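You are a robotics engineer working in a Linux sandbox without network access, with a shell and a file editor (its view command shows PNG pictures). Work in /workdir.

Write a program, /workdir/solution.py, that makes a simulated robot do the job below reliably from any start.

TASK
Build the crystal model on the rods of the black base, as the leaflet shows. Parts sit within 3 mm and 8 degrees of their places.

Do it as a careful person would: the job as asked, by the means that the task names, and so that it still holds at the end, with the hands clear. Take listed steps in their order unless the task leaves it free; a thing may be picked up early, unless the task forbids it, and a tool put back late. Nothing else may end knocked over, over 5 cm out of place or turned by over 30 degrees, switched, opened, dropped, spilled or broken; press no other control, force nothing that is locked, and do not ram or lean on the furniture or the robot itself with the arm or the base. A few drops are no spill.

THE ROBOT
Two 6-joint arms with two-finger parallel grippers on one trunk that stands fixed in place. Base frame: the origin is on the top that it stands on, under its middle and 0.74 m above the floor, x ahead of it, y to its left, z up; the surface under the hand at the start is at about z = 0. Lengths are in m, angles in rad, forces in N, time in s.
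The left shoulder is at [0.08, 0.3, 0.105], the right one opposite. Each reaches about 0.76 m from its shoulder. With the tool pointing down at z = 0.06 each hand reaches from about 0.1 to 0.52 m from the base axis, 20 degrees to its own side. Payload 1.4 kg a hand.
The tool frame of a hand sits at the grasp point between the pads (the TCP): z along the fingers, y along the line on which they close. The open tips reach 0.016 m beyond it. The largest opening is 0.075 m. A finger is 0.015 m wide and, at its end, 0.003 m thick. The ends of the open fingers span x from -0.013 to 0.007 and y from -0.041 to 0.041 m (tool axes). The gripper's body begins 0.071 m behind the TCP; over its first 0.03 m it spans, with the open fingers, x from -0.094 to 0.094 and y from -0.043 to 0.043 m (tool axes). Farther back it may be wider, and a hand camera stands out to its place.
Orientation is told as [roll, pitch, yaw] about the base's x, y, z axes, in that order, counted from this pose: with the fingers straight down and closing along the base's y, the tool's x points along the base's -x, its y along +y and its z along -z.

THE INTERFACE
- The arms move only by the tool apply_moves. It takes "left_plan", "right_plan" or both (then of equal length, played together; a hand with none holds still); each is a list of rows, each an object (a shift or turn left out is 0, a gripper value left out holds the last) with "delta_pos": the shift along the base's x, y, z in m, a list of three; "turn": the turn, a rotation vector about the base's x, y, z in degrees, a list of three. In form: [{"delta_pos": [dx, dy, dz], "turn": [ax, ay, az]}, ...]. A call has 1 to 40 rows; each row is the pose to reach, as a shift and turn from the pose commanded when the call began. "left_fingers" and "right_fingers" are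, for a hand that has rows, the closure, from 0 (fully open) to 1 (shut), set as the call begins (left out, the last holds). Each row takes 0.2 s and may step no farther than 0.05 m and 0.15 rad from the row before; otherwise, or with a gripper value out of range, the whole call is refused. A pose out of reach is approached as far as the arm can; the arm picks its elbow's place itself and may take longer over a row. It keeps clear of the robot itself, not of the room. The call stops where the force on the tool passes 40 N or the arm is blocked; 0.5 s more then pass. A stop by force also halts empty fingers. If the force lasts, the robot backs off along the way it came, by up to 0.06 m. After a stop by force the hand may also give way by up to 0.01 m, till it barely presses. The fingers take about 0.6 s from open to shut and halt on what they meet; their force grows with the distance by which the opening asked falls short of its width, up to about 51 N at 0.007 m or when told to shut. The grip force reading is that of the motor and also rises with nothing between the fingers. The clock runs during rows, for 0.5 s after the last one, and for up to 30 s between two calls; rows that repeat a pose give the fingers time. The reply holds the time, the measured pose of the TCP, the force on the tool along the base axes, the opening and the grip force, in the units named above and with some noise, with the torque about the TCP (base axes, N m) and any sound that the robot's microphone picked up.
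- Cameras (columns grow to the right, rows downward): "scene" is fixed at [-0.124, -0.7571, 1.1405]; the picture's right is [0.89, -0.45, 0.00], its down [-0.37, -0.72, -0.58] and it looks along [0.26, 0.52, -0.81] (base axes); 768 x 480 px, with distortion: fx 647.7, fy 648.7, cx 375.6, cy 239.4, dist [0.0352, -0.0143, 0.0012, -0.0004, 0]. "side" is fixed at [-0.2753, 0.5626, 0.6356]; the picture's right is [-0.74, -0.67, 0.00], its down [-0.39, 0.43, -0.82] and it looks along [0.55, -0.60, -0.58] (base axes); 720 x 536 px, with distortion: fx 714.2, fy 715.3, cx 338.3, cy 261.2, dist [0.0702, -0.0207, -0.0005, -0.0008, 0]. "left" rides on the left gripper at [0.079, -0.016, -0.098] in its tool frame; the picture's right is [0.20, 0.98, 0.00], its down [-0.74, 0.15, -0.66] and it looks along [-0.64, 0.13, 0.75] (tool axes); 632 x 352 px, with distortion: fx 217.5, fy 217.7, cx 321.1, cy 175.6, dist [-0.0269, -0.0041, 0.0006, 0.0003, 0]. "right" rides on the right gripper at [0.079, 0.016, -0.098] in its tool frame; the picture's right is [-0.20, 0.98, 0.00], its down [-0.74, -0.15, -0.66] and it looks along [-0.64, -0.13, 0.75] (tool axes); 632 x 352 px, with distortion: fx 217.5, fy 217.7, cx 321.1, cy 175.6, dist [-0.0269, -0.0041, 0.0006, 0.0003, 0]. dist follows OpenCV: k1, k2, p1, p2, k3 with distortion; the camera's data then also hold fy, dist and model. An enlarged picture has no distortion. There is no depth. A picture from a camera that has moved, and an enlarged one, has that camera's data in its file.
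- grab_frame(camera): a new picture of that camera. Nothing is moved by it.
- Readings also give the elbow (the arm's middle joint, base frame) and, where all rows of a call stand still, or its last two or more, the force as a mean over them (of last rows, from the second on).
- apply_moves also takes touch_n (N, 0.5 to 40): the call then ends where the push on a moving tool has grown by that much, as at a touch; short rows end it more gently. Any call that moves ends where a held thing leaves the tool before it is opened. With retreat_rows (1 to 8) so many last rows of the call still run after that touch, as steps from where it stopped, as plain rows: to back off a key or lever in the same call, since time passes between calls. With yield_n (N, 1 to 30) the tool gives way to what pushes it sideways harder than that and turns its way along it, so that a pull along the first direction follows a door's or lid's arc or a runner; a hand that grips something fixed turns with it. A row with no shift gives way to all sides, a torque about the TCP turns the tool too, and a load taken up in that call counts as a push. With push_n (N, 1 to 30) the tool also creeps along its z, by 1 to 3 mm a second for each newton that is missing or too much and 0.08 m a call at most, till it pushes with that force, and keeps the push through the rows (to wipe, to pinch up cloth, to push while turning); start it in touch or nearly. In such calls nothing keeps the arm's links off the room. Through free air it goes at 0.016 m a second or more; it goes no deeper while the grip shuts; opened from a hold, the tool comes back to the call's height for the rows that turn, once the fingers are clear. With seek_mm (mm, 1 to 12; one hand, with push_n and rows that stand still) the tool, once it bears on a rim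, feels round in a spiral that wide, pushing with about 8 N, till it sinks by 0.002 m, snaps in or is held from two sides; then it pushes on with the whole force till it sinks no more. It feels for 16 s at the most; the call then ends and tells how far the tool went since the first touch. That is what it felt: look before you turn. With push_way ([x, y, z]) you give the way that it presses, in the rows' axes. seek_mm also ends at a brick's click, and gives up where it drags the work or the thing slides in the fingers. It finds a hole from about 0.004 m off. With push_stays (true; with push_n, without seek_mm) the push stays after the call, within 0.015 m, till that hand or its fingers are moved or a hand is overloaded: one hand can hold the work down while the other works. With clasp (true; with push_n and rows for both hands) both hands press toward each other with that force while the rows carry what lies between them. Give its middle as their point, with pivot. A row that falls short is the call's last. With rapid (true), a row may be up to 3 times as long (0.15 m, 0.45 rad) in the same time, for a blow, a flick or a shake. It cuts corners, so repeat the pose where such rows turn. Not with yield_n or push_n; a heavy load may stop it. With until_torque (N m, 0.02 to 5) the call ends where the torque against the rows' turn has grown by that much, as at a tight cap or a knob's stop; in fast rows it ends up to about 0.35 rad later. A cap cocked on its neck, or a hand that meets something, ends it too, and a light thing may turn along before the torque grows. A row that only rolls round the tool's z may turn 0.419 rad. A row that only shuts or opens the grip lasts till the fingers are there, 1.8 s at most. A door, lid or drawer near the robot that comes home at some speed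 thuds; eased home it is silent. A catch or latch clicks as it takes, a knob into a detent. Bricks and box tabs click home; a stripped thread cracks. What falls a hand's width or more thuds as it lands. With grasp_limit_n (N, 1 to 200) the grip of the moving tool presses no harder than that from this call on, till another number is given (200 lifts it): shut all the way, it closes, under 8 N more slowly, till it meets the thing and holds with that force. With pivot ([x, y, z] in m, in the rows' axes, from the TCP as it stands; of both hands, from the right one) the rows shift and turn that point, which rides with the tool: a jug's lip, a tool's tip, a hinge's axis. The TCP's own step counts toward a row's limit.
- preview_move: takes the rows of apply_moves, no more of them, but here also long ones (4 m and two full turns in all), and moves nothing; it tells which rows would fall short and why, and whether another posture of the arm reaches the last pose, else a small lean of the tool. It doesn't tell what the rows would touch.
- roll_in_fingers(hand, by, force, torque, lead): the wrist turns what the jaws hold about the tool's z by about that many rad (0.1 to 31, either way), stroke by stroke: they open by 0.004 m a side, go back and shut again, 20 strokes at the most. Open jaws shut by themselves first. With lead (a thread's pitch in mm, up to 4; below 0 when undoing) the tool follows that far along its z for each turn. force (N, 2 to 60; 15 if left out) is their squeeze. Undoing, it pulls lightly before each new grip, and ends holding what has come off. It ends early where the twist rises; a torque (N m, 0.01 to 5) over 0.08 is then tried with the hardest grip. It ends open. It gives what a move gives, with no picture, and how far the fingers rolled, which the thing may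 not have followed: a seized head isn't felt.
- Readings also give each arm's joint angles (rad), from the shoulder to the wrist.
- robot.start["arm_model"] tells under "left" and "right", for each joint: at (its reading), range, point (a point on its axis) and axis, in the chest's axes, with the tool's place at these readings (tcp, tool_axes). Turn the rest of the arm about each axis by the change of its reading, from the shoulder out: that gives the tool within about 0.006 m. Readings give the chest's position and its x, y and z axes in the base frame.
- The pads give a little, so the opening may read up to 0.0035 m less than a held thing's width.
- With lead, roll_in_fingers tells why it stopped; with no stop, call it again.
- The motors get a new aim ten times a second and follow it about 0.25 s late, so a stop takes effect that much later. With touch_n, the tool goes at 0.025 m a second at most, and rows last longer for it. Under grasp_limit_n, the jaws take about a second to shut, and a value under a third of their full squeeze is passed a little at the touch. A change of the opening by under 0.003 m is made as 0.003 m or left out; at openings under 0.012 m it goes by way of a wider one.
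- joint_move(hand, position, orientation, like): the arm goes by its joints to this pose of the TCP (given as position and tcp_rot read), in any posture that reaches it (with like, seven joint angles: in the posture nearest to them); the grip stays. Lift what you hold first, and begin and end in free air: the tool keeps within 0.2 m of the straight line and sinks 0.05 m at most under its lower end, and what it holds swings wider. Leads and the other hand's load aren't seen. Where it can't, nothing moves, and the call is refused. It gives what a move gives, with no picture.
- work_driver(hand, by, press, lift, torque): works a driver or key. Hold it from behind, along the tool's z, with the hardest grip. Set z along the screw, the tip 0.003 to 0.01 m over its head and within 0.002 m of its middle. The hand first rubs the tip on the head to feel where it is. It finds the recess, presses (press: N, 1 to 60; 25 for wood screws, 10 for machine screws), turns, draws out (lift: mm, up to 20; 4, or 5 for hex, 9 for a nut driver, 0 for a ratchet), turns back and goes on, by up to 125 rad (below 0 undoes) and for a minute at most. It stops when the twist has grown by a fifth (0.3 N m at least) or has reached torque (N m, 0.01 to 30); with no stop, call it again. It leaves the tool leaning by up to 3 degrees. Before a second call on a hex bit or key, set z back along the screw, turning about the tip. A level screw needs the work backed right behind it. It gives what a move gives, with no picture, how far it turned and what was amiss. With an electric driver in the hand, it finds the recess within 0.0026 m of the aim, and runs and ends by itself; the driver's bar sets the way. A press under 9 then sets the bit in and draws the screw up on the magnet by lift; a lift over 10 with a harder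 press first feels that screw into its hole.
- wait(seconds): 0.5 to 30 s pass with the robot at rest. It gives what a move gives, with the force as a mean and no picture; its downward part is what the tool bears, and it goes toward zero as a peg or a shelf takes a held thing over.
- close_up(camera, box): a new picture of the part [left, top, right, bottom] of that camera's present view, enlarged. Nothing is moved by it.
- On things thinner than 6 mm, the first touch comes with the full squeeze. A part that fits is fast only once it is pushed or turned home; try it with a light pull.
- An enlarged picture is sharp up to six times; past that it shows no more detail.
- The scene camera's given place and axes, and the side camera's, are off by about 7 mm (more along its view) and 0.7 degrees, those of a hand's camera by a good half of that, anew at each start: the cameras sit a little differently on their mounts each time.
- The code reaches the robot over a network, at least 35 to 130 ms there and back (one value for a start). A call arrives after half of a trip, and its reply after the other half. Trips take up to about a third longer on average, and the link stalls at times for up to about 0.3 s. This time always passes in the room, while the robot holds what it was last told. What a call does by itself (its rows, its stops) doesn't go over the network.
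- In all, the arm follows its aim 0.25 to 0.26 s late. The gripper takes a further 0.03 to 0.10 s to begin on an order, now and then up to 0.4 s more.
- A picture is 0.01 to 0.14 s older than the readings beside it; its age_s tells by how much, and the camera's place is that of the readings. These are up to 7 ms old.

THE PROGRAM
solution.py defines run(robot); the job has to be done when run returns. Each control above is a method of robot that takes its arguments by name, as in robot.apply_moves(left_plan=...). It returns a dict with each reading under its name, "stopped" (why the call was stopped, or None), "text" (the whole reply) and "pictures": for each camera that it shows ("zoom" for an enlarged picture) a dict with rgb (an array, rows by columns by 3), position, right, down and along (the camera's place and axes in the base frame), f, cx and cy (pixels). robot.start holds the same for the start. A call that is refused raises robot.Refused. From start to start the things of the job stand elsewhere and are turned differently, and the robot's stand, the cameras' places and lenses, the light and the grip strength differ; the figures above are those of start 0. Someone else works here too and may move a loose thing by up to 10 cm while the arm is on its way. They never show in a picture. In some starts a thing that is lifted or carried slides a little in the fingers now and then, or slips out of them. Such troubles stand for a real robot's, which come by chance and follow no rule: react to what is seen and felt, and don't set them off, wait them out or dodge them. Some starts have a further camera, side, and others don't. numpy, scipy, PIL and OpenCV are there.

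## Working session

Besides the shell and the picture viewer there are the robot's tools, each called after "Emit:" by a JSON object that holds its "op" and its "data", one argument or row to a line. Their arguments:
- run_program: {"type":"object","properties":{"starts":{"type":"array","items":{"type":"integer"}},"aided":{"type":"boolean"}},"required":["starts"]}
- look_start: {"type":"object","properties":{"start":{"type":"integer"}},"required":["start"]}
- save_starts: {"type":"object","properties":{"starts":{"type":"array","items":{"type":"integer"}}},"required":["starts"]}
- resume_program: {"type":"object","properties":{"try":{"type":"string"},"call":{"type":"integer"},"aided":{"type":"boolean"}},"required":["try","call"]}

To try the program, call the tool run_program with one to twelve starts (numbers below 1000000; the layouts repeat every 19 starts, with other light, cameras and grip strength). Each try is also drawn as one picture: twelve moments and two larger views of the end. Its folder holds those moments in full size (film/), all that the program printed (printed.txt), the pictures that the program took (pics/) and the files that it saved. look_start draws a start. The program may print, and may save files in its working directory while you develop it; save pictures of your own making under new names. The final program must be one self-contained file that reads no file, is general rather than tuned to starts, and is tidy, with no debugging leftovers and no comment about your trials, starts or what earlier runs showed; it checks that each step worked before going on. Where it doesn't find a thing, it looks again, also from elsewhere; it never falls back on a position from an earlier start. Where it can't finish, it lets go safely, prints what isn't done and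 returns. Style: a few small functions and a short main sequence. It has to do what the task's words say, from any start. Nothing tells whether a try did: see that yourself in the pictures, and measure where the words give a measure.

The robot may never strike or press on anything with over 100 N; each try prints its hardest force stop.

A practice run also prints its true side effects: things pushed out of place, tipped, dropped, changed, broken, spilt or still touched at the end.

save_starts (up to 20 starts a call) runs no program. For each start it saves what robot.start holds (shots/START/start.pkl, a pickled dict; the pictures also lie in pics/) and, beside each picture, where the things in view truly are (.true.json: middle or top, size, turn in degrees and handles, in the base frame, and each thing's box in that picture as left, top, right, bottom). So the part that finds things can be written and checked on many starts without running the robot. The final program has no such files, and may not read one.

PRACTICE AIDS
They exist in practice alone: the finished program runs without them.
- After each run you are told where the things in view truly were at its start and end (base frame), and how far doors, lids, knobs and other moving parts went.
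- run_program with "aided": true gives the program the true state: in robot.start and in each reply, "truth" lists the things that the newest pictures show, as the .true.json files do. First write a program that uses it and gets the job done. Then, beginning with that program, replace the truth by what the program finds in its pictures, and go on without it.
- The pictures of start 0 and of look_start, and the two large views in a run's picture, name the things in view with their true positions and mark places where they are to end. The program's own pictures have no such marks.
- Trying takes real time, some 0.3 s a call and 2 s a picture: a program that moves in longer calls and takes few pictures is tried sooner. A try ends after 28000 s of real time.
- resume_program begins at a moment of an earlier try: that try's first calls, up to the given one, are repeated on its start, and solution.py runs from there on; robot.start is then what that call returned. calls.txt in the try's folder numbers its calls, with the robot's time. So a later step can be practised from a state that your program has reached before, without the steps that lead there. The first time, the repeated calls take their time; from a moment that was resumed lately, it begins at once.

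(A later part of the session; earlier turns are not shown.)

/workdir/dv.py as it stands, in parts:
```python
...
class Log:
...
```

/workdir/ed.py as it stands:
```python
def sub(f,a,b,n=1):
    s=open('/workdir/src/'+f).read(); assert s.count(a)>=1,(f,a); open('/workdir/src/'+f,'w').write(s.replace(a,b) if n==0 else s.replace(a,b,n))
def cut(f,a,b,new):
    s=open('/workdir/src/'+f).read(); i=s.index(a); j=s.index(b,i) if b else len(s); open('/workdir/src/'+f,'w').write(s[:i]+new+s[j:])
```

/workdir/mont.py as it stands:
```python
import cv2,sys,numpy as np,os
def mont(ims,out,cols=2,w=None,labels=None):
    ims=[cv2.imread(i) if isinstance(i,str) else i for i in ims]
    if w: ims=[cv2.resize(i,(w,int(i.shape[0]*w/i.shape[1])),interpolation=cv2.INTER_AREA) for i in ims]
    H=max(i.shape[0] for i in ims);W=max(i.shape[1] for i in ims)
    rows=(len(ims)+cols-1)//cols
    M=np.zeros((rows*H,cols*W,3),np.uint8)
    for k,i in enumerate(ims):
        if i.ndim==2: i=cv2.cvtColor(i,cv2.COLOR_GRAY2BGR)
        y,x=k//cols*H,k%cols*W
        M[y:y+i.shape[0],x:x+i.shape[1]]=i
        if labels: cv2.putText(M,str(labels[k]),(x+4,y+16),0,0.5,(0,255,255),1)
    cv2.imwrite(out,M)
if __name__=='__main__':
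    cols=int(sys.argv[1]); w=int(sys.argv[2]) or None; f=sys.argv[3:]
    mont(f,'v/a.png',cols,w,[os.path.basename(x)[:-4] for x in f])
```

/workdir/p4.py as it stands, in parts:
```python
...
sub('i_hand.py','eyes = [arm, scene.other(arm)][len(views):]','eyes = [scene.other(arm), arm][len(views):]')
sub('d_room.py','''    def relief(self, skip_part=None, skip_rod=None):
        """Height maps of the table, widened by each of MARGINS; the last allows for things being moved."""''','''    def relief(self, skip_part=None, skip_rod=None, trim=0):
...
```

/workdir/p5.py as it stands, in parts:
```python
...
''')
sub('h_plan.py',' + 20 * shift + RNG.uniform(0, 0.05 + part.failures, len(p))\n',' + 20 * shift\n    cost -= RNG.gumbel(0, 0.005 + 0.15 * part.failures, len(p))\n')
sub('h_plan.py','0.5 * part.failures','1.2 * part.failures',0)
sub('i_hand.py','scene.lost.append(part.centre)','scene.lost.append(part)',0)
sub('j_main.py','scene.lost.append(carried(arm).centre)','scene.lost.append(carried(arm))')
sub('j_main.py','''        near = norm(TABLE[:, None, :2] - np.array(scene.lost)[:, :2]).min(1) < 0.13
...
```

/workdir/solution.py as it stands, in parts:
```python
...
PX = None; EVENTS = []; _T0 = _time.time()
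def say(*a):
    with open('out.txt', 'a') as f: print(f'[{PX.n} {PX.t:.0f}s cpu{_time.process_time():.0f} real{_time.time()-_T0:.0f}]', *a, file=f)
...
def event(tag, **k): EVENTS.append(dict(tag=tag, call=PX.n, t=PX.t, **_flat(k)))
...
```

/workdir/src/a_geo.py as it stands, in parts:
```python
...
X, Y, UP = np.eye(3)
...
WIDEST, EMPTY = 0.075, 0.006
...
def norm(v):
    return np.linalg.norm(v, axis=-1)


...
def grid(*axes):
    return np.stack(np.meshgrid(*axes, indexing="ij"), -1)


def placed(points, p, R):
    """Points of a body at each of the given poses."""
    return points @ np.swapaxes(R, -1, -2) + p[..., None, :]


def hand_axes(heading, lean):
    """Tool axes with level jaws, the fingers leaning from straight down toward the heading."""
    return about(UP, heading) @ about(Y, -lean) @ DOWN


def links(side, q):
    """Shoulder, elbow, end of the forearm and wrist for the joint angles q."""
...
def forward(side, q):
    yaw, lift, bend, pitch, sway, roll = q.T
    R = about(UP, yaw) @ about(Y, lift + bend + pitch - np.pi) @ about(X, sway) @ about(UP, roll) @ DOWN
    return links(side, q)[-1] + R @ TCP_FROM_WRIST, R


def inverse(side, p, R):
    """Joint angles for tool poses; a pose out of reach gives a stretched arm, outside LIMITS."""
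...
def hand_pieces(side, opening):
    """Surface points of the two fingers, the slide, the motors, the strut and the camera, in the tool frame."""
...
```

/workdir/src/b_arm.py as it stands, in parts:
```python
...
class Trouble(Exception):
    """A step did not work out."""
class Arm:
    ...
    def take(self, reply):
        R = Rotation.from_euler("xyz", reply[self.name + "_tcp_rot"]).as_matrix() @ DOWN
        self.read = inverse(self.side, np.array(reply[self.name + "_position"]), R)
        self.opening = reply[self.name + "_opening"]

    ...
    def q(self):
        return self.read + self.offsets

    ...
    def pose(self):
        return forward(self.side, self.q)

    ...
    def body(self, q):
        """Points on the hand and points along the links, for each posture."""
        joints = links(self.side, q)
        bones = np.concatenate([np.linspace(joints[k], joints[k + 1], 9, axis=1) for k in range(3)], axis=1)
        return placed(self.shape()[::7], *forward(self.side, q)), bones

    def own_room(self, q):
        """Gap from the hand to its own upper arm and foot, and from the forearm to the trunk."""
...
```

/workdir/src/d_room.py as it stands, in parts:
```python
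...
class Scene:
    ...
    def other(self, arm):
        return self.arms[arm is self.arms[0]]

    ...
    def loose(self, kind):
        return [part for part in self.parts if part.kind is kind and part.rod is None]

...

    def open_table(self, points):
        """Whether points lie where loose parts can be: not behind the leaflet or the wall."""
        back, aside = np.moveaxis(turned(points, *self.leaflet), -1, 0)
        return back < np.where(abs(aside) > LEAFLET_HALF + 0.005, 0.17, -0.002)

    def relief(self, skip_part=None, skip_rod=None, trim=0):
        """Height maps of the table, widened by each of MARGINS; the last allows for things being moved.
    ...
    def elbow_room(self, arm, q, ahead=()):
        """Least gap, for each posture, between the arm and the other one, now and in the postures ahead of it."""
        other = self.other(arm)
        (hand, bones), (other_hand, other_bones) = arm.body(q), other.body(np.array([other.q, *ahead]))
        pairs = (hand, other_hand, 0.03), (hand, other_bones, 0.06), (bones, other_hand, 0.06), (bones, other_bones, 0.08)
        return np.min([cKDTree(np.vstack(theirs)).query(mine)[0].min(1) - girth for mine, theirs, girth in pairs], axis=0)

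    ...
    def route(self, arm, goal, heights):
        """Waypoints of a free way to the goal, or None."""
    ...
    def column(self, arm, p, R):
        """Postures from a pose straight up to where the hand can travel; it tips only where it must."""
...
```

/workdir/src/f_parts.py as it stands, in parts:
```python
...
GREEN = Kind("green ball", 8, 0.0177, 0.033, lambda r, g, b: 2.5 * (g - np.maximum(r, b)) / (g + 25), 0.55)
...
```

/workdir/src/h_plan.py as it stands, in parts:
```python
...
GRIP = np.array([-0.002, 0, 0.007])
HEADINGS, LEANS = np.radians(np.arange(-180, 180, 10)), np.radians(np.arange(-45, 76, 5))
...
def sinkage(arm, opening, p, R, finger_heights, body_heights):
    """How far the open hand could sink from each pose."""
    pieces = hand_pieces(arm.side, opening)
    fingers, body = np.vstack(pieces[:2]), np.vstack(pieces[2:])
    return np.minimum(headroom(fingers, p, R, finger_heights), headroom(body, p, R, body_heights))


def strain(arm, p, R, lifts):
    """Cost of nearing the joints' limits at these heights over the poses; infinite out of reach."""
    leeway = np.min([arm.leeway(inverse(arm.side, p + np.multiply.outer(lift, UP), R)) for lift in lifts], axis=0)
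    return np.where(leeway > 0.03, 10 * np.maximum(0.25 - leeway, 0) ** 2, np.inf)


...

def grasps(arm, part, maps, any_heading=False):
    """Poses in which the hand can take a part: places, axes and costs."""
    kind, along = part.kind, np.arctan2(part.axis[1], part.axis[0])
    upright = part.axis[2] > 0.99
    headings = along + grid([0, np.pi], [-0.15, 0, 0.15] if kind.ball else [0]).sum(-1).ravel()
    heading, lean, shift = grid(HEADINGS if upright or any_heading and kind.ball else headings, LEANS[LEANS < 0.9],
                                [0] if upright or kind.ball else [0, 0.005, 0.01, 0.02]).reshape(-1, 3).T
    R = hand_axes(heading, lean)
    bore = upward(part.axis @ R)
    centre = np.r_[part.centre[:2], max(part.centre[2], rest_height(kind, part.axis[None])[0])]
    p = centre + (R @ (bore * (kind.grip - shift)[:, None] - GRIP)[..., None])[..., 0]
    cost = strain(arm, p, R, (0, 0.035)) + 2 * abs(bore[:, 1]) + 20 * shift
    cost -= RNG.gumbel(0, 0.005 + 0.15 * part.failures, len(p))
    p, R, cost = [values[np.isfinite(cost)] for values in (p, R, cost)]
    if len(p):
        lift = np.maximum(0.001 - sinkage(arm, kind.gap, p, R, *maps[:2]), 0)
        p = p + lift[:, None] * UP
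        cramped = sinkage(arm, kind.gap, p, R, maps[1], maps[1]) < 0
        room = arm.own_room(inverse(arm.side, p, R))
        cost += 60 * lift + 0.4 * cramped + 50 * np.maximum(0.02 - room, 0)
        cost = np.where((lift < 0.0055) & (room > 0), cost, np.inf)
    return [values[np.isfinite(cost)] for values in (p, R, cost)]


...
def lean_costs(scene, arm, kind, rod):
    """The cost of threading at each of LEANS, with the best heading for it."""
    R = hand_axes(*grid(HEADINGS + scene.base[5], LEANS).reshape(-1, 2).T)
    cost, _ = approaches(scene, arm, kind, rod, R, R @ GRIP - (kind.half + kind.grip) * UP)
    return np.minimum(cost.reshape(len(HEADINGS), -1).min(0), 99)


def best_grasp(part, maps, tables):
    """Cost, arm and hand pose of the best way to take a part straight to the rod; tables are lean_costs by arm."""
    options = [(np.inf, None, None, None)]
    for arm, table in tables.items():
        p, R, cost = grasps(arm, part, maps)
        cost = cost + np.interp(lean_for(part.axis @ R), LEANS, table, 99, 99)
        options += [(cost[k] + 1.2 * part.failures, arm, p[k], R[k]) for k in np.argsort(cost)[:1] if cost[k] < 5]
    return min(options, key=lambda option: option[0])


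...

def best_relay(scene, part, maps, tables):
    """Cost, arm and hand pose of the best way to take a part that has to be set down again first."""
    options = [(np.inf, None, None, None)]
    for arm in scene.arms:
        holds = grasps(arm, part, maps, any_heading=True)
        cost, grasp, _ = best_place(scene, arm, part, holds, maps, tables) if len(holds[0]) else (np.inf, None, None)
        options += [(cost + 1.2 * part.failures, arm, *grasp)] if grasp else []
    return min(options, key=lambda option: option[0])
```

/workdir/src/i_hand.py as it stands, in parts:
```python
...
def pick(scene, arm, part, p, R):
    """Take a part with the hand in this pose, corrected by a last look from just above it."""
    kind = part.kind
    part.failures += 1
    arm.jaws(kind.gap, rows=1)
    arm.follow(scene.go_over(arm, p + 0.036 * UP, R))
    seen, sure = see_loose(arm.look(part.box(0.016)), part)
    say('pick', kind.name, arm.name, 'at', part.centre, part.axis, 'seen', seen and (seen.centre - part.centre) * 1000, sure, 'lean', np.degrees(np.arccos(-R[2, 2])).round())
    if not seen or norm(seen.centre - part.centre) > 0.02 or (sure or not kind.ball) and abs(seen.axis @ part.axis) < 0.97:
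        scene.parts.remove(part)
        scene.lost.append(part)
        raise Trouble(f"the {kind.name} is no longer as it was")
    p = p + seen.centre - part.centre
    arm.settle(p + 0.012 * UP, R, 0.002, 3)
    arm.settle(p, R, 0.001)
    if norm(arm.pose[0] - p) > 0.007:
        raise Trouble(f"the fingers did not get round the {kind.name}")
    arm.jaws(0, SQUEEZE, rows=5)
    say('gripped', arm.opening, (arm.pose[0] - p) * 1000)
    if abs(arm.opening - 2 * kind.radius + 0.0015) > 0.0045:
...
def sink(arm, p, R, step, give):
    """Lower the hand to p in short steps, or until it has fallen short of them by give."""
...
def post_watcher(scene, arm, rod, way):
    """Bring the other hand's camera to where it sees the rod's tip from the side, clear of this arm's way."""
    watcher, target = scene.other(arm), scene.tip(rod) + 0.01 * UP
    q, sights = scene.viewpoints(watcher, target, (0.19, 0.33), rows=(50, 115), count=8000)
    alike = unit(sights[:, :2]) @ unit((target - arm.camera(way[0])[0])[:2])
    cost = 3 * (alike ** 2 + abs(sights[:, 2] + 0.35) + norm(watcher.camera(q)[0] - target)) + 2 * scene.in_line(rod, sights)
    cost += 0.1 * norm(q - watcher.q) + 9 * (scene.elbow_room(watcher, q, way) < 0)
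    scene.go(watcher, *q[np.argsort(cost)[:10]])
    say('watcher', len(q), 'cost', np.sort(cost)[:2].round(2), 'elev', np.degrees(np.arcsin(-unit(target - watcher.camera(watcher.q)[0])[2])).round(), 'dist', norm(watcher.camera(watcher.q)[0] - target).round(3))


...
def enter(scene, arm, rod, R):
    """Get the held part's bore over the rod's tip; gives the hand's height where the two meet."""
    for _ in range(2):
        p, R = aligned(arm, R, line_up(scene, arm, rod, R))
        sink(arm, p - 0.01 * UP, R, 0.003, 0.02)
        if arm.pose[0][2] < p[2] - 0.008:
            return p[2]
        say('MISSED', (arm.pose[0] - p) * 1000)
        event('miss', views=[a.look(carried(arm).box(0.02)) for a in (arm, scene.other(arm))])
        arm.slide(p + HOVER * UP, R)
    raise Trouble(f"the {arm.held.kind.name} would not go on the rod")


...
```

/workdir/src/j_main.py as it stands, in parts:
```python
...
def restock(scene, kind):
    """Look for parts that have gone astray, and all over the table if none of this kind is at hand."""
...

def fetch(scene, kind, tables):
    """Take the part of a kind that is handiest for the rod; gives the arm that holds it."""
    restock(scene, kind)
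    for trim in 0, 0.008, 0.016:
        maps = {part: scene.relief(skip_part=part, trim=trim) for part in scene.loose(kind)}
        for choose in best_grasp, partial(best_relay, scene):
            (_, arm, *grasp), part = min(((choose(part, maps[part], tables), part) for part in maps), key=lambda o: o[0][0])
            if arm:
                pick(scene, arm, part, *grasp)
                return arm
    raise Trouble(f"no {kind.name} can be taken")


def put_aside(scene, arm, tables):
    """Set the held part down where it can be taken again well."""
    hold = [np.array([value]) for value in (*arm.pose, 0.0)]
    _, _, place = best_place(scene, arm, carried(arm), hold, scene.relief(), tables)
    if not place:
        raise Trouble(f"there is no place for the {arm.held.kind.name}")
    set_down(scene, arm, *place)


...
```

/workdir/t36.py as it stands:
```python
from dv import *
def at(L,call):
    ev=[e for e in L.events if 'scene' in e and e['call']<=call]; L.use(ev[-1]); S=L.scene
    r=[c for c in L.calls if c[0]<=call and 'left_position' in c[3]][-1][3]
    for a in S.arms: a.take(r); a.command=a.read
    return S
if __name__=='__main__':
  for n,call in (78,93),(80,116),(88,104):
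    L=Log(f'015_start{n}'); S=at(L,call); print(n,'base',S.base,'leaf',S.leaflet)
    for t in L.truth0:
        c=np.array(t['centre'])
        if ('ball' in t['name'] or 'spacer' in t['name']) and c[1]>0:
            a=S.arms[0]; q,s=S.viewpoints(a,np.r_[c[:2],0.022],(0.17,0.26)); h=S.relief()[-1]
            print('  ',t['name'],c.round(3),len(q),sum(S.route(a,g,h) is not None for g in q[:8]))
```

```bash
cd /workdir && grep -h "pick green.*\[ *0\.1[56]\d*" runs/01[2-5]_start{26,45,64,83}/out.txt 2>/dev/null | cut -c1-200; grep "inspect\|^.*base \[" runs/016_start140/out.txt | grep " 0.33\|base" | cut -c1-250; grep -h "TROUBLE\|MISSED\|SOUND" runs/016_*/out.txt | grep -v "can be taken" | cut -c1-150
cat > t42.py <<'E'
from t36 import *
L=Log('016_start140'); S=at(L,760); P=S.loose(GREEN)[0]; print(P.centre,P.axis)
for trim in 0,.016:
  maps=S.relief(skip_part=P,trim=trim)
  for a in S.arms:
    heading,lean=grid(HEADINGS,LEANS[LEANS<.9]).reshape(-1,2).T; R=hand_axes(heading,lean); p=P.centre+(R@(-GRIP)); q=inverse(a.side,p,R)
    ok=np.isfinite(strain(a,p,R,(0,.035))); print(a.name,'reach',ok.sum(),'grasps',len(grasps(a,P,maps,True)[0]),len(grasps(a,P,maps)[0]))
    if ok.any():
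        s=sinkage(a,GREEN.gap,p[ok],R[ok],*maps[:2]); r=a.own_room(q[ok]); k=np.argsort(-np.minimum(s+.0045,r))[:6]
        for i in k: print('   ',np.degrees([heading[ok][i],lean[ok][i]]).round(),'sink',s[i].round(4),'room',r[i].round(4),q[ok][i].round(2))
E
python3 t42.py
```

```text
[239 383s cpu40 real569] pick green ball right at [ 0.1663 -0.1721  0.0178] [-0.0006  0.0039  1.    ] seen [ 0.1691  1.9026 -0.1734] True lean 30.0
[565 832s cpu101 real1348] pick green ball right at [ 0.1638 -0.1727  0.0178] [0.0026 0.0102 0.9999] seen [-0.0498  2.5341  0.9539] True lean 20.0
[49 107s cpu20 real150] base [ 0.2553 -0.0323  0.      0.      0.      0.091 ] (array([ 2.5,  0.7,  0.6,  2.8, -2.2,  0.6]), array([ 7.6, -1. , -3.5,  2.6,  4.6,  0.2])) (array([ 0.7, -0.4,  0.4, -0.3, -1.1, -1.4]), array([-1.3, -1.6,  5.5, -0.3,  2.
[93 195s cpu27 real257] inspect green ball 0.91 [0.282 0.332 0.022] (array([0.2793, 0.3358, 0.026 ]), array([ 0.021 , -0.0192,  0.9996]))
[267 444s cpu55 real588] TROUBLE the right arm stopped: stopped in row 1 (right hand): the held thing left the tool; the commanded pose is now the mea
[555 823s cpu81 real1092] MISSED [ 0.4586  0.591  -1.2091]
[689 981s cpu91 real1334] MISSED [-0.0255  0.685  -3.6165]
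[364 566s cpu62 real757] SOUND ['heard: thud']
[50 104s cpu22 real144] TROUBLE the views of the base do not agree
[569 816s cpu87 real1073] TROUBLE the white spacer is no longer as it was
[528 751s cpu69 real1001] TROUBLE the green ball is no longer as it was
[707 974s cpu83 real1333] MISSED [ 1.7754  0.6677 -3.0598]
[275 430s cpu48 real557] MISSED [-0.397  -0.5451 -3.4291]
[737 1033s cpu87 real1389] MISSED [ 0.4036 -0.6945 -3.1216]
[333 503s cpu51 real663] TROUBLE the green ball is no longer as it was
[0.1422 0.3403 0.0201] [ 0.0229 -0.0085  0.9997]
left reach 423 grasps 0 0
    [ 50. -30.] sink 0.0014 room -0.0002 [ 0.7   0.1   2.37  1.19 -0.09  0.15]
    [ 50. -35.] sink -0.0002 room -0.0005 [ 0.7   0.2   2.33  1.22 -0.1   0.14]
    [ 50. -40.] sink -0.0026 room -0.0016 [ 0.71  0.29  2.29  1.26 -0.1   0.12]
    [ 60. -10.] sink -0.004 room -0.0024 [ 0.71 -0.32  2.54  1.09 -0.06  0.33]
    [ 60. -15.] sink 0.0023 room -0.0033 [ 0.74 -0.22  2.5   1.11 -0.08  0.3 ]
    [60.  0.] sink -0.0009 room -0.0037 [ 0.64 -0.54  2.61  1.07  0.    0.41]
right reach 11 grasps 0 0
    [110.  50.] sink -0.0898 room 0.0281 [1.36 1.06 0.83 0.47 0.42 0.39]
    [70. 45.] sink -0.1031 room -0.0058 [ 1.48  1.07  0.76  0.54 -0.18 -0.18]
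    [100.  45.] sink -0.1031 room 0.0189 [1.39 1.1  0.71 0.58 0.25 0.25]
    [70. 50.] sink -0.1053 room -0.0105 [ 1.49  0.97  1.    0.31 -0.2  -0.17]
    [100.  50.] sink -0.1053 room 0.019 [1.39 0.99 0.97 0.35 0.27 0.24]
    [90. 45.] sink -0.107 room 0.0095 [1.42 1.05 0.8  0.51 0.11 0.11]
left reach 423 grasps 0 0
    [ 50. -30.] sink 0.0014 room -0.0002 [ 0.7   0.1   2.37  1.19 -0.09  0.15]
    [ 50. -35.] sink -0.0002 room -0.0005 [ 0.7   0.2   2.33  1.22 -0.1   0.14]
    [ 50. -40.] sink -0.0026 room -0.0016 [ 0.71  0.29  2.29  1.26 -0.1   0.12]
    [ 60. -10.] sink -0.004 room -0.0024 [ 0.71 -0.32  2.54  1.09 -0.06  0.33]
    [ 60. -15.] sink 0.0049 room -0.0033 [ 0.74 -0.22  2.5   1.11 -0.08  0.3 ]
    [60.  0.] sink -0.0009 room -0.0037 [ 0.64 -0.54  2.61  1.07  0.    0.41]
right reach 11 grasps 0 0
    [110.  50.] sink -0.0898 room 0.0281 [1.36 1.06 0.83 0.47 0.42 0.39]
    [70. 45.] sink -0.1031 room -0.0058 [ 1.48  1.07  0.76  0.54 -0.18 -0.18]
    [100.  45.] sink -0.1031 room 0.0189 [1.39 1.1  0.71 0.58 0.25 0.25]
    [70. 50.] sink -0.1053 room -0.0105 [ 1.49  0.97  1.    0.31 -0.2  -0.17]
    [100.  50.] sink -0.1053 room 0.019 [1.39 0.99 0.97 0.35 0.27 0.24]
    [90. 45.] sink -0.107 room 0.0095 [1.42 1.05 0.8  0.51 0.11 0.11]
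```

```bash
cd /workdir && grep "misfit\|inspect\|pick" runs/016_start140/out.txt | cut -c1-175 | sed 's/cpu[0-9]* real[0-9]*//; s/array//g'; grep "base \[" runs/016_start140/out.txt | cut -c60-400; grep -h "pick green.*at \[ *0\.1[3-7][0-9]* *0\.3" runs/01[0-5]_*/out.txt | cut -c1-170
```

```text
[49 107s ] misfit mm [4.4 0.7 1.7 2.7 2.5 3.1 1.2 1.9 0.7 1.9 1.1 2.  2.1 2.4]
[89 188s ] inspect orange spacer 0.87 [0.366 0.002 0.028] (([0.3644, 0.0061, 0.0215]), ([-0.003,  0.   ,  1.   ]))
[91 191s ] inspect purple ball 0.86 [ 0.322 -0.464  0.022] (([ 0.3219, -0.4658,  0.0157]), ([0.1244, 0.9827, 0.1373]))
[93 195s ] inspect green ball 0.91 [0.282 0.332 0.022] (([0.2793, 0.3358, 0.026 ]), ([ 0.021 , -0.0192,  0.9996]))
[96 202s ] inspect green ball 0.9 [ 0.126 -0.042  0.022] (([ 0.1245, -0.0409,  0.0199]), ([0.0042, 0.004 , 1.    ]))
[98 204s ] inspect green ball 0.89 [ 0.164 -0.172  0.022] (([ 0.1657, -0.1689,  0.0172]), ([-0.0199, -0.0131,  0.9997]))
[100 207s ] inspect green ball 0.86 [0.14  0.342 0.022] (([0.1422, 0.3403, 0.0201]), ([ 0.0229, -0.0085,  0.9997]))
[102 211s ] inspect green ball 0.86 [ 0.34  -0.17   0.022] (([ 0.3439, -0.1722,  0.0151]), ([-0.0018,  0.0116,  0.9999]))
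[104 214s ] inspect green ball 0.85 [ 0.364 -0.276  0.022] (([ 0.3654, -0.2789,  0.0165]), ([ 0.0122, -0.0071,  0.9999]))
[106 216s ] inspect green ball 0.79 [0.184 0.162 0.022] (([0.1798, 0.1639, 0.0193]), ([ 0.0035, -0.0211,  0.9998]))
[108 220s ] inspect green ball 0.54 [ 0.15  -0.408  0.022] (([ 0.1433, -0.4049,  0.0198]), ([0.0107, 0.0136, 0.9999]))
[110 224s ] inspect white spacer 0.75 [ 0.29   -0.24    0.0405] (([ 0.2893, -0.2394,  0.04  ]), ([0.0051, 0.0108, 0.9999]))
[112 226s ] inspect white spacer 0.7 [ 0.292  -0.3     0.0405] (([ 0.2914, -0.3006,  0.0417]), ([0.008 , 0.0178, 0.9998]))
[114 228s ] inspect white spacer 0.57 [0.302  0.218  0.0285] (([0.2988, 0.2241, 0.0399]), ([ 0.0054, -0.0162,  0.9999]))
[116 230s ] inspect white spacer 0.52 [0.308  0.162  0.0405] (([0.3078, 0.1639, 0.0395]), ([ 0.0048, -0.0156,  0.9999]))
[121 243s ] pick orange spacer right at [0.3644 0.0061 0.0215] [-0.003  0.     1.   ] seen [ 0.7715 -1.2641  2.7255] True lean 25.0
[163 292s ] pick purple ball right at [ 0.3219 -0.4658  0.0157] [0.1244 0.9827 0.1373] seen [ 0.2536 -0.4678 -2.3406] False lean 30.0
[187 329s ] pick purple ball right at [ 0.4386 -0.378   0.015 ] [-0.0017  0.0136  0.9999] seen [-0.0009 -2.6893 -0.2724] True lean 20.0
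[226 377s ] pick green ball right at [ 0.3654 -0.2789  0.0165] [ 0.0122 -0.0071  0.9999] seen [ 0.7631 -0.0724 -0.0354] True lean 30.0
[273 439s ] pick green ball left at [0.2793 0.3358 0.026 ] [ 0.021  -0.0192  0.9996] seen [-1.576  -3.5866  0.3338] False lean 45.0
[326 510s ] pick green ball right at [ 0.3439 -0.1722  0.0151] [-0.0018  0.0116  0.9999] seen [-2.3016  1.3919  1.9758] True lean 30.0
[366 559s ] pick green ball right at [0.1798 0.1639 0.0193] [ 0.0035 -0.0211  0.9998] seen [ 9.239  -0.6057  3.8566] True lean 30.0
[411 613s ] pick white spacer right at [ 0.2914 -0.3006  0.0417] [0.008  0.0178 0.9998] seen [-0.6186  1.9884 -1.0532] True lean 25.0
[457 669s ] pick white spacer left at [0.3078 0.1639 0.0395] [ 0.0048 -0.0156  0.9999] seen [ 2.376  -5.3774 -2.5248] False lean 25.0
[496 716s ] pick white spacer right at [ 0.2893 -0.2394  0.04  ] [0.0051 0.0108 0.9999] seen [ 1.7634 -0.1482  0.4847] True lean 25.0
[529 759s ] pick white spacer right at [0.2988 0.2241 0.0399] [ 0.0054 -0.0162  0.9999] seen [ 7.7603 -2.2691  6.3881] False lean 35.0
[571 809s ] pick green ball right at [ 0.1657 -0.1689  0.0172] [-0.0199 -0.0131  0.9997] seen [-1.9571 -2.3162  2.0039] True lean 25.0
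[608 854s ] pick green ball right at [ 0.1245 -0.0409  0.0199] [0.0042 0.004  1.    ] seen [-0.6494  1.9546 -0.3025] True lean 35.0
[649 903s ] pick green ball right at [ 0.1433 -0.4049  0.0198] [0.0107 0.0136 0.9999] seen [ 0.9373  1.9891 -2.6326] True lean 10.0
    0.      0.091 ] (array([ 2.5,  0.7,  0.6,  2.8, -2.2,  0.6]), array([ 7.6, -1. , -3.5,  2.6,  4.6,  0.2])) (array([ 0.7, -0.4,  0.4, -0.3, -1.1, -1.4]), array([-1.3, -1.6,  5.5, -0.3,  2.6,  0.6]))
[299 464s cpu41 real667] pick green ball left at [0.1797 0.3863 0.0187] [0.0143 0.0038 0.9999] seen [-1.0614 -1.1086 -1.1081] False lean 45.0
[758 1052s cpu71 real1595] pick green ball left at [0.1778 0.3889 0.0151] [ 0.0166 -0.0141  0.9998] seen [ 0.9955 -2.9625  2.0531] True lean 20.0
[757 1024s cpu81 real1669] pick green ball left at [0.1324 0.3399 0.0194] [ 0.0343 -0.0136  0.9993] seen [ 5.6186 -0.6172 -2.6205] True lean 10.0
[674 996s cpu115 real1625] pick green ball left at [0.141  0.3407 0.0174] [0.0185 0.0031 0.9998] seen [-6.2973 -4.3441 -2.8906] True lean 35.0
```

```bash
cd /workdir && cat > t43.py <<'E'
from dv import *
rows=[]
for run in sorted(glob.glob('runs/01[0-6]_*')):
    try: L=Log(run)
    except Exception as e: continue
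    for k,name,kw,r in L.calls:
        if name!='apply_moves': continue
        for n in 'left','right':
            if n+'_plan' in kw:
                a=L.arm[n]; a.offsets=np.zeros(6); a.take(r); q=a.read[None]
                j=links(a.side,q); h=placed(np.vstack(hand_pieces(a.side,WIDEST))[::5],*forward(a.side,q)); u=np.linspace(j[0],j[1],9,axis=1)
                up=norm(h[:,:,None]-u[:,None]).min()-.048; ft=norm(h-[.05,.3*a.side,.025]).min()-.095
                t=[l for l in r['text'].split('\n') if 'would meet' in l or 'keeps clear' in l or 'short' in l]
                if min(up,ft)<0.008: rows.append((round(up,3),round(ft,3),run[5:],k,n,a.pose[0].round(3),round(a.opening,3),t[0][-110:] if t else ''))
rows.sort(key=lambda r:min(r[:2])); seen=set()
for r in rows:
    key=(r[2],r[3]//15,bool(r[7]))
    if key not in seen: seen.add(key); print(*r)
E
python3 t43.py | head -30; grep -H -A1 "pick green.*at \[ *0\.1[3-7][0-9]* *0\.3" runs/01[0-5]_*/out.txt | cut -c1-130
```

```text
-0.019 0.01 012_start57 749 right [ 0.164 -0.312  0.046] 0.053 oached as far as the arm can: row 3 (row 3: the arm would meet the robot's body; short by 0.007 m and 0.0 rad)
-0.019 0.01 012_start57 750 right [ 0.164 -0.312  0.045] 0.053 ched as far as the arm can: row 1 (row 1: the arm would meet the robot's body; short by 0.006 m and 0.017 rad)
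0.005 -0.019 012_start64 756 left [0.136 0.349 0.06 ] 0.053 
-0.012 -0.018 011_start42 638 left [0.164 0.272 0.031] 0.03 
-0.009 -0.018 011_start42 645 left [0.161 0.266 0.029] 0.03 ached as far as the arm can: row 1 (row 1: the arm would meet the robot's body; short by 0.024 m and 0.07 rad)
-0.009 -0.017 011_start42 639 left [0.163 0.266 0.03 ] 0.03 oached as far as the arm can: row 1 (row 1: the arm would meet the robot's body; short by 0.005 m and 0.0 rad)
-0.017 0.039 011_start42 658 left [0.177 0.311 0.129] 0.03 
-0.017 0.01 012_start57 747 right [ 0.16  -0.312  0.067] 0.053 
-0.001 -0.011 012_start64 649 right [ 0.146 -0.396  0.023] 0.054 
0.019 -0.008 011_start42 276 left [0.257 0.242 0.018] 0.053 
-0.008 0.045 012_start57 819 right [ 0.162 -0.311  0.129] 0.035 
-0.001 -0.008 015_start83 675 left [0.145 0.349 0.03 ] 0.053 
-0.007 0.02 012_start61 474 left [0.257 0.242 0.079] 0.053 oached as far as the arm can: row 4 (row 4: the arm would meet the robot's body; short by 0.003 m and 0.0 rad)
-0.007 0.02 012_start61 480 left [0.257 0.242 0.079] 0.053 roached as far as the arm can: row 1 (row 1: the arm would meet the robot's body; short by 0.01 m and 0.0 rad)
-0.007 0.015 014_start76 628 right [ 0.163 -0.313  0.067] 0.054 
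0.017 -0.006 014_start71 429 left [0.25  0.181 0.052] 0.035 
-0.006 0.013 014_start76 633 right [ 0.165 -0.311  0.057] 0.035 
-0.005 0.023 011_start52 707 right [ 0.247 -0.308  0.133] 0.031 ched as far as the arm can: row 9 (row 9: the arm would meet the robot's body; short by 0.015 m and 0.087 rad)
0.006 -0.005 012_start66 539 left [0.179 0.239 0.026] 0.054 
0.006 -0.005 012_start66 540 left [0.18  0.24  0.025] 0.054 
-0.004 0.025 011_start52 698 right [ 0.273 -0.278  0.089] 0.012 ched as far as the arm can: row 21 (row 21: the arm would meet the robot's body; short by 0.003 m and 0.0 rad)
-0.004 0.015 012_start63 640 left [0.23  0.228 0.06 ] 0.054 
0.005 -0.004 012_start64 241 right [ 0.16  -0.172  0.025] 0.054 
0.008 -0.003 011_start45 331 right [ 0.157 -0.173  0.033] 0.034 
-0.002 -0.003 012_start63 645 left [0.236 0.222 0.023] 0.054 
0.008 -0.002 011_start45 326 right [ 0.157 -0.172  0.035] 0.054 
0.008 -0.002 011_start45 328 right [ 0.157 -0.172  0.035] 0.054 oached as far as the arm can: row 1 (row 1: the arm would meet the robot's body; short by 0.006 m and 0.0 rad)
0.008 -0.002 011_start45 330 right [ 0.157 -0.172  0.035] 0.054 oached as far as the arm can: row 1 (row 1: the arm would meet the robot's body; short by 0.006 m and 0.0 rad)
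-0.002 0.046 012_start57 759 right [ 0.177 -0.318  0.118] 0.053 
0.007 -0.002 015_start83 673 left [0.148 0.349 0.06 ] 0.053 
runs/012_start63/out.txt:[299 464s cpu41 real667] pick green ball left at [0.1797 0.3863 0.0187] [0.0143 0.0038 0.9999] seen [-1.0
runs/012_start63/out.txt-[306 470s cpu41 real674] TROUBLE the fingers did not get round the green ball
--
runs/012_start63/out.txt:[758 1052s cpu71 real1595] pick green ball left at [0.1778 0.3889 0.0151] [ 0.0166 -0.0141  0.9998] seen 
runs/012_start63/out.txt-[762 1058s cpu71 real1601] gripped 0.0347 [-0.3419  0.3485 -1.3209]
--
runs/012_start64/out.txt:[757 1024s cpu81 real1669] pick green ball left at [0.1324 0.3399 0.0194] [ 0.0343 -0.0136  0.9993] seen 
runs/012_start64/out.txt-[762 1030s cpu81 real1678] gripped 0.0343 [-0.3363  0.479  -0.8264]
--
runs/015_start83/out.txt:[674 996s cpu115 real1625] pick green ball left at [0.141  0.3407 0.0174] [0.0185 0.0031 0.9998] seen [-6
runs/015_start83/out.txt-[679 1003s cpu115 real1633] gripped 0.0346 [ 0.5526 -0.4646 -0.8163]
```

```bash
cd /workdir && f=$(grep -l SOUND runs/016_*/out.txt); echo $f; grep -B7 -A4 SOUND $f | cut -c1-150; grep -B4 -A6 "left the tool" runs/016_start143/out.txt | cut -c1-170 | sed -n '1,4p;7,14p'; grep -B7 MISSED runs/016_start149/out.txt runs/016_start153/out.txt runs/016_start156/out.txt| cut -c14-130 | head -18
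```

```text
runs/016_start145/out.txt
[357 560s cpu62 real747]    sink [-0.4728 -0.5868  7.2695] short 0 [0.4, -2.6, 1.6]
[358 561s cpu62 real749]    sink [-0.7026  0.1048  4.9278] short 0.7 [1.2, -3.2, 2.8]
[359 562s cpu62 real750]    sink [-0.3186  0.3163  1.2081] short 0 [0.7, -2.4, 0.8]
[360 562s cpu62 real751]    sink [-0.1952 -0.3797  0.3081] short 2.1 [0.7, -3.0, 2.1]
[361 563s cpu62 real753]    lower [ 0.3894  0.0088 57.5359] 0.0352 8.0 [-0.3, -1.3, 1.2]
[362 564s cpu62 real754]    lower [-0.2922 -0.0082 57.4317] 0.0352 8.1 [0.7, -1.4, 1.1]
[363 565s cpu62 real755]    lower [ 0.      0.     57.4317] 0.0352 7.7 [0.6, -2.2, 1.1]
[364 566s cpu62 real757] SOUND ['heard: thud']
[367 569s cpu62 real760] seated? left 0.68
[371 576s cpu63 real769] pick green ball left at [0.4593 0.0738 0.0177] [ 0.0026 -0.0144  0.9999] seen [0.7161 3.7352 0.22  ] True lean 35.0
[379 585s cpu63 real778] gripped 0.0333 [0.1336 0.3892 2.7243]
[381 588s cpu64 real783] approach green ball 2 cost 0.36 heading -20.0 lean 34.0 depth 0.089 of 0.121
[253 417s cpu52 real553] set down [ 0.4099 -0.4647  0.0126] [0.2167 0.0476 0.9751] (array([ 0.4264, -0.459 ,  0.014 ]), array([-0.9513, -0.2548,  0.1738]))
[257 423s cpu53 real561] pick purple ball right at [ 0.4264 -0.459   0.014 ] [-0.9513 -0.2548  0.1738] seen [ 4.2616  2.8136 -0.1211] True lean 45.0
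[262 430s cpu53 real568] gripped 0.0317 [-0.4944 -0.4728 -1.262 ]
[264 434s cpu53 real574] approach purple ball 0 cost inf heading -180.0 lean -35.0 depth 0.0 of 0.029
[283 467s cpu57 real613] inspect purple ball 0.88 [ 0.288 -0.21   0.022] (array([ 0.2896, -0.2077,  0.0139]), array([0.0063, 0.0136, 0.9999]))
[287 472s cpu58 real619] pick purple ball right at [ 0.2896 -0.2077  0.0139] [0.0063 0.0136 0.9999] seen [ 0.769   1.4746 -0.3712] True lean 25.0
[290 477s cpu58 real623] gripped 0.0306 [ 0.8792 -0.7854 -1.0846]
[292 480s cpu58 real628] approach purple ball 0 cost 0.02 heading 70.0 lean 25.0 depth 0.029 of 0.029
[294 487s cpu58 real638] watcher 75 cost [1.05 1.17] elev 23.0 dist 0.246
[295 487s cpu58 real639]    rod left [-0.5015 -0.854   1.3402] 0.48
t153/out.txt-[269 425s cpu48 real549]    sink [ 0.1624  0.1244 16.4699] short 13.2 [2.8, -1.4, 2.1]
t153/out.txt-[270 426s cpu48 real550]    sink [-1.1721  0.1298 12.1764] short 11.9 [3.3, -1.0, 2.5]
t153/out.txt-[271 426s cpu48 real552]    sink [ 0.1134  0.5426 10.5761] short 13.3 [1.8, -1.3, 1.1]
t153/out.txt-[272 427s cpu48 real553]    sink [-0.3933 -0.0506  8.3636] short 14.1 [0.7, -0.9, 0.9]
t153/out.txt-[273 428s cpu48 real554]    sink [-0.4905 -0.3488  8.1708] short 16.9 [1.0, -0.4, 1.4]
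t153/out.txt-[274 429s cpu48 real556]    sink [0.2943 0.0583 6.6708] short 18.4 [0.5, -0.1, 2.3]
t153/out.txt-[275 430s cpu48 real557]    sink [-0.397  -0.5451  6.5709] short 21.3 [0.3, 0.0, 2.0]
t153/out.txt:[275 430s cpu48 real557] MISSED [-0.397  -0.5451 -3.4291]

t153/out.txt-[731 1028s cpu87 real1380]    sink [ 0.1118  1.3359 16.2861] short 11.5 [3.5, -3.5, 2.0]
t153/out.txt-[732 1029s cpu87 real1381]    sink [-0.4652 -0.25   14.7782] short 13.0 [1.9, -0.5, 0.8]
t153/out.txt-[733 1030s cpu87 real1382]    sink [-0.0737 -0.3427 12.9727] short 14.2 [-0.4, 0.0, 0.3]
t153/out.txt-[734 1031s cpu87 real1383]    sink [-0.2928 -0.226   9.6727] short 13.9 [1.1, -1.8, 2.2]
t153/out.txt-[735 1032s cpu87 real1385]    sink [0.7842 0.19   7.671 ] short 14.9 [-2.3, 3.5, -1.4]
t153/out.txt-[736 1032s cpu87 real1387]    sink [-0.1962 -0.6143  7.87  ] short 18.1 [0.6, 0.1, 2.5]
t153/out.txt-[737 1033s cpu87 real1389]    sink [ 0.4036 -0.6945  6.8784] short 20.1 [0.3, 1.0, 1.8]
t153/out.txt:[737 1033s cpu87 real1389] MISSED [ 0.4036 -0.6945 -3.1216]
```

```bash
cd /workdir && python3 - <<'E'
from t36 import *
L=Log('016_start145')
for c in L.calls:
    if 361<=c[0]<=362: print([l[-150:] for l in c[3]['text'].split('\n') if 'short' in l])
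S=at(L,362); a=S.arms[0]; print(a.pose[0],a.q,a.own_room(a.q[None]),S.elbow_room(a,a.q[None]))
S=at(L,362); a=S.arms[1]; print(a.pose[0],a.q,a.own_room(a.q[None]))
# all keep-outs against the other arm, with my modelled gap
for run in sorted(glob.glob('runs/01[456]_*')):
    L=Log(run); last=-9
    for k,name,kw,r in L.calls:
        if name=='apply_moves' and 'other arm' in r['text']:
            if k>last+3:
                S=at(L,k); a=L.arm['left' if 'left_plan' in kw else 'right']; o=S.other(a)
                (h,b),(oh,ob)=a.body(a.q[None]),o.body(o.q[None])
                print(run[5:],k,[round(cKDTree(t[0]).query(m[0])[0].min(),3) for m,t in((h,oh),(h,ob),(b,oh),(b,ob))])
            last=k
E
```

```text
['left hand out of reach, approached as far as the arm can: row 2 (row 2: the arm would meet the other arm; short by 0.004 m and 0.0 rad)']
['left hand out of reach, approached as far as the arm can: row 1 (row 1: the arm would meet the other arm; short by 0.006 m and 0.0 rad)']
[ 0.177  -0.0062  0.1365] [-1.2343  0.0814  1.6872  1.0942  0.2234  0.6952] [0.1012] [0.0273]
[ 0.1942 -0.15    0.2211] [ 0.9912 -0.7268  2.0395  1.0657 -0.1392  0.1627] [0.0485]
015_start82 739 [np.float64(0.024), np.float64(0.103), np.float64(0.143), np.float64(0.198)]
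015_start83 643 [np.float64(0.039), np.float64(0.091), np.float64(0.138), np.float64(0.188)]
016_start145 361 [np.float64(0.058), np.float64(0.166), np.float64(0.095), np.float64(0.218)]
```

```bash
cd /workdir && cp -r src old/src_016 && cat > /tmp/e.py <<'E'
import sys; sys.path.insert(0,'/workdir')
from ed import *
sub('h_plan.py','''def grasps(arm, part, maps, any_heading=False):
    """Poses in which the hand can take a part: places, axes and costs."""''','''def grasps(arm, part, maps, trim, any_heading=False):
    """Poses in which the hand can take a part: places, axes and costs. It may come nearer its own arm by trim."""''')
sub('h_plan.py','(room > 0), cost','(room > -trim), cost')
sub('h_plan.py','def best_grasp(part, maps, tables):','def best_grasp(part, maps, tables, trim=0):')
sub('h_plan.py','p, R, cost = grasps(arm, part, maps)','p, R, cost = grasps(arm, part, maps, trim)')
sub('h_plan.py','def best_relay(scene, part, maps, tables):','def best_relay(scene, part, maps, tables, trim=0):')
sub('h_plan.py','grasps(arm, part, maps, any_heading=True)','grasps(arm, part, maps, trim, any_heading=True)')
cut('j_main.py','def fetch','def put_aside','''def fetch(scene, kind, tables):
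    """Take the part of a kind that is handiest for the rod, with less room to spare if need be; gives the arm."""
    restock(scene, kind)
    for trim in 0, 0.008, 0.016:
        maps = {part: scene.relief(skip_part=part, trim=trim) for part in scene.loose(kind)}
        for choose in best_grasp, partial(best_relay, scene):
            options = [(*choose(part, maps[part], tables, trim), part) for part in maps]
            _, arm, p, R, part = min(options, key=lambda option: option[0])
            if arm:
                pick(scene, arm, part, p, R)
                return arm
    for part in scene.loose(kind):
        scene.forget(part)
    raise Trouble(f"no {kind.name} can be taken")


''')
sub('d_room.py','''    def open_table(''','''    def forget(self, part):
        """Note that a part has to be looked for again."""
        self.parts.remove(part)
        self.lost.append(part)

    def open_table(''')
sub('i_hand.py','''        scene.parts.remove(part)
        scene.lost.append(part)
        raise Trouble(f"the {kind.name} is no longer''','''        scene.forget(part)
        raise Trouble(f"the {kind.name} is no longer''')
sub('i_hand.py','''        sink(arm, p - 0.01 * UP, R, 0.003, 0.02)
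''','''        sink(arm, p + 0.004 * UP, R, 0.003, 0.018)
        sink(arm, p - 0.01 * UP, R, 0.003, 0.014)
''')
sub('i_hand.py','''    cost += 0.1 * norm(q - watcher.q) + 9 * (scene.elbow_room(watcher, q, way) < 0)
''','''    cost += 0.1 * norm(q - watcher.q) + np.interp(scene.elbow_room(watcher, q, way), [-0.005, 0, 0.04], [9, 1, 0])
''')
E
python3 /tmp/e.py; cat > t42.py <<'E'
from t36 import *
L=Log('016_start140'); S=at(L,760); P=S.loose(GREEN)[0]
tabs={a:lean_costs(S,a,GREEN,2) for a in S.arms}
for f in 0,1,3:
  P.failures=f
  for trim in 0,.008,.016:
    maps=S.relief(skip_part=P,trim=trim)
    for nm,ch in ('direct',best_grasp),('relay',partial(best_relay,S)):
        c,a,p,R=ch(P,maps,tabs,trim)
        if a:
            way=S.column(a,p+.036*UP,R); print(f,trim,nm,round(c,2),a.name,inverse(a.side,p,R).round(2),a.own_room(inverse(a.side,p,R)[None]),a.own_room(way).round(3),S.route(a,way[-1],S.relief()[-1]) is not None)
E
python3 t42.py; python3 final.py
```

```text
0 0.008 relay 1.22 left [ 0.7   0.1   2.37  1.19 -0.09  0.15] [-0.0002] [0.001 0.004 0.008 0.008 0.009] True
0 0.016 relay 1.23 left [ 0.7   0.1   2.37  1.19 -0.09  0.15] [-0.0002] [0.001 0.004 0.008 0.008 0.009] True
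1 0.008 relay 2.21 left [ 0.76 -0.12  2.46  1.13 -0.1   0.27] [-0.0043] [-0.004 -0.001  0.004  0.01   0.016] True
1 0.016 relay 2.36 left [ 0.7   0.19  2.32  1.23 -0.1   0.14] [-0.0008] [0.    0.003 0.007 0.008 0.009] True
3 0.008 relay 4.59 left [ 0.74 -0.22  2.5   1.11 -0.08  0.3 ] [-0.0033] [-0.003  0.     0.005  0.011  0.017] True
3 0.016 relay 3.81 left [ 0.69 -0.56  2.61  1.09  0.    0.53] [-0.0085] [-0.005 -0.001  0.004  0.01   0.011  0.012  0.016  0.021  0.027] True
never read: ['_', '__init__']
undefined: set()
1508 lines; over 125 columns: []
```

```bash
cd /workdir && python3 final.py && python3 -c "import solution" && grep -c "say(\|event(\|PX\|pickle\|open(" solution.py; cp solution.py old/final_017.py; md5sum solution.py
```

```text
never read: ['_', '__init__']
undefined: set()
1508 lines; over 125 columns: []
0
c6a82f1420451216c9e968611d384766  solution.py
```

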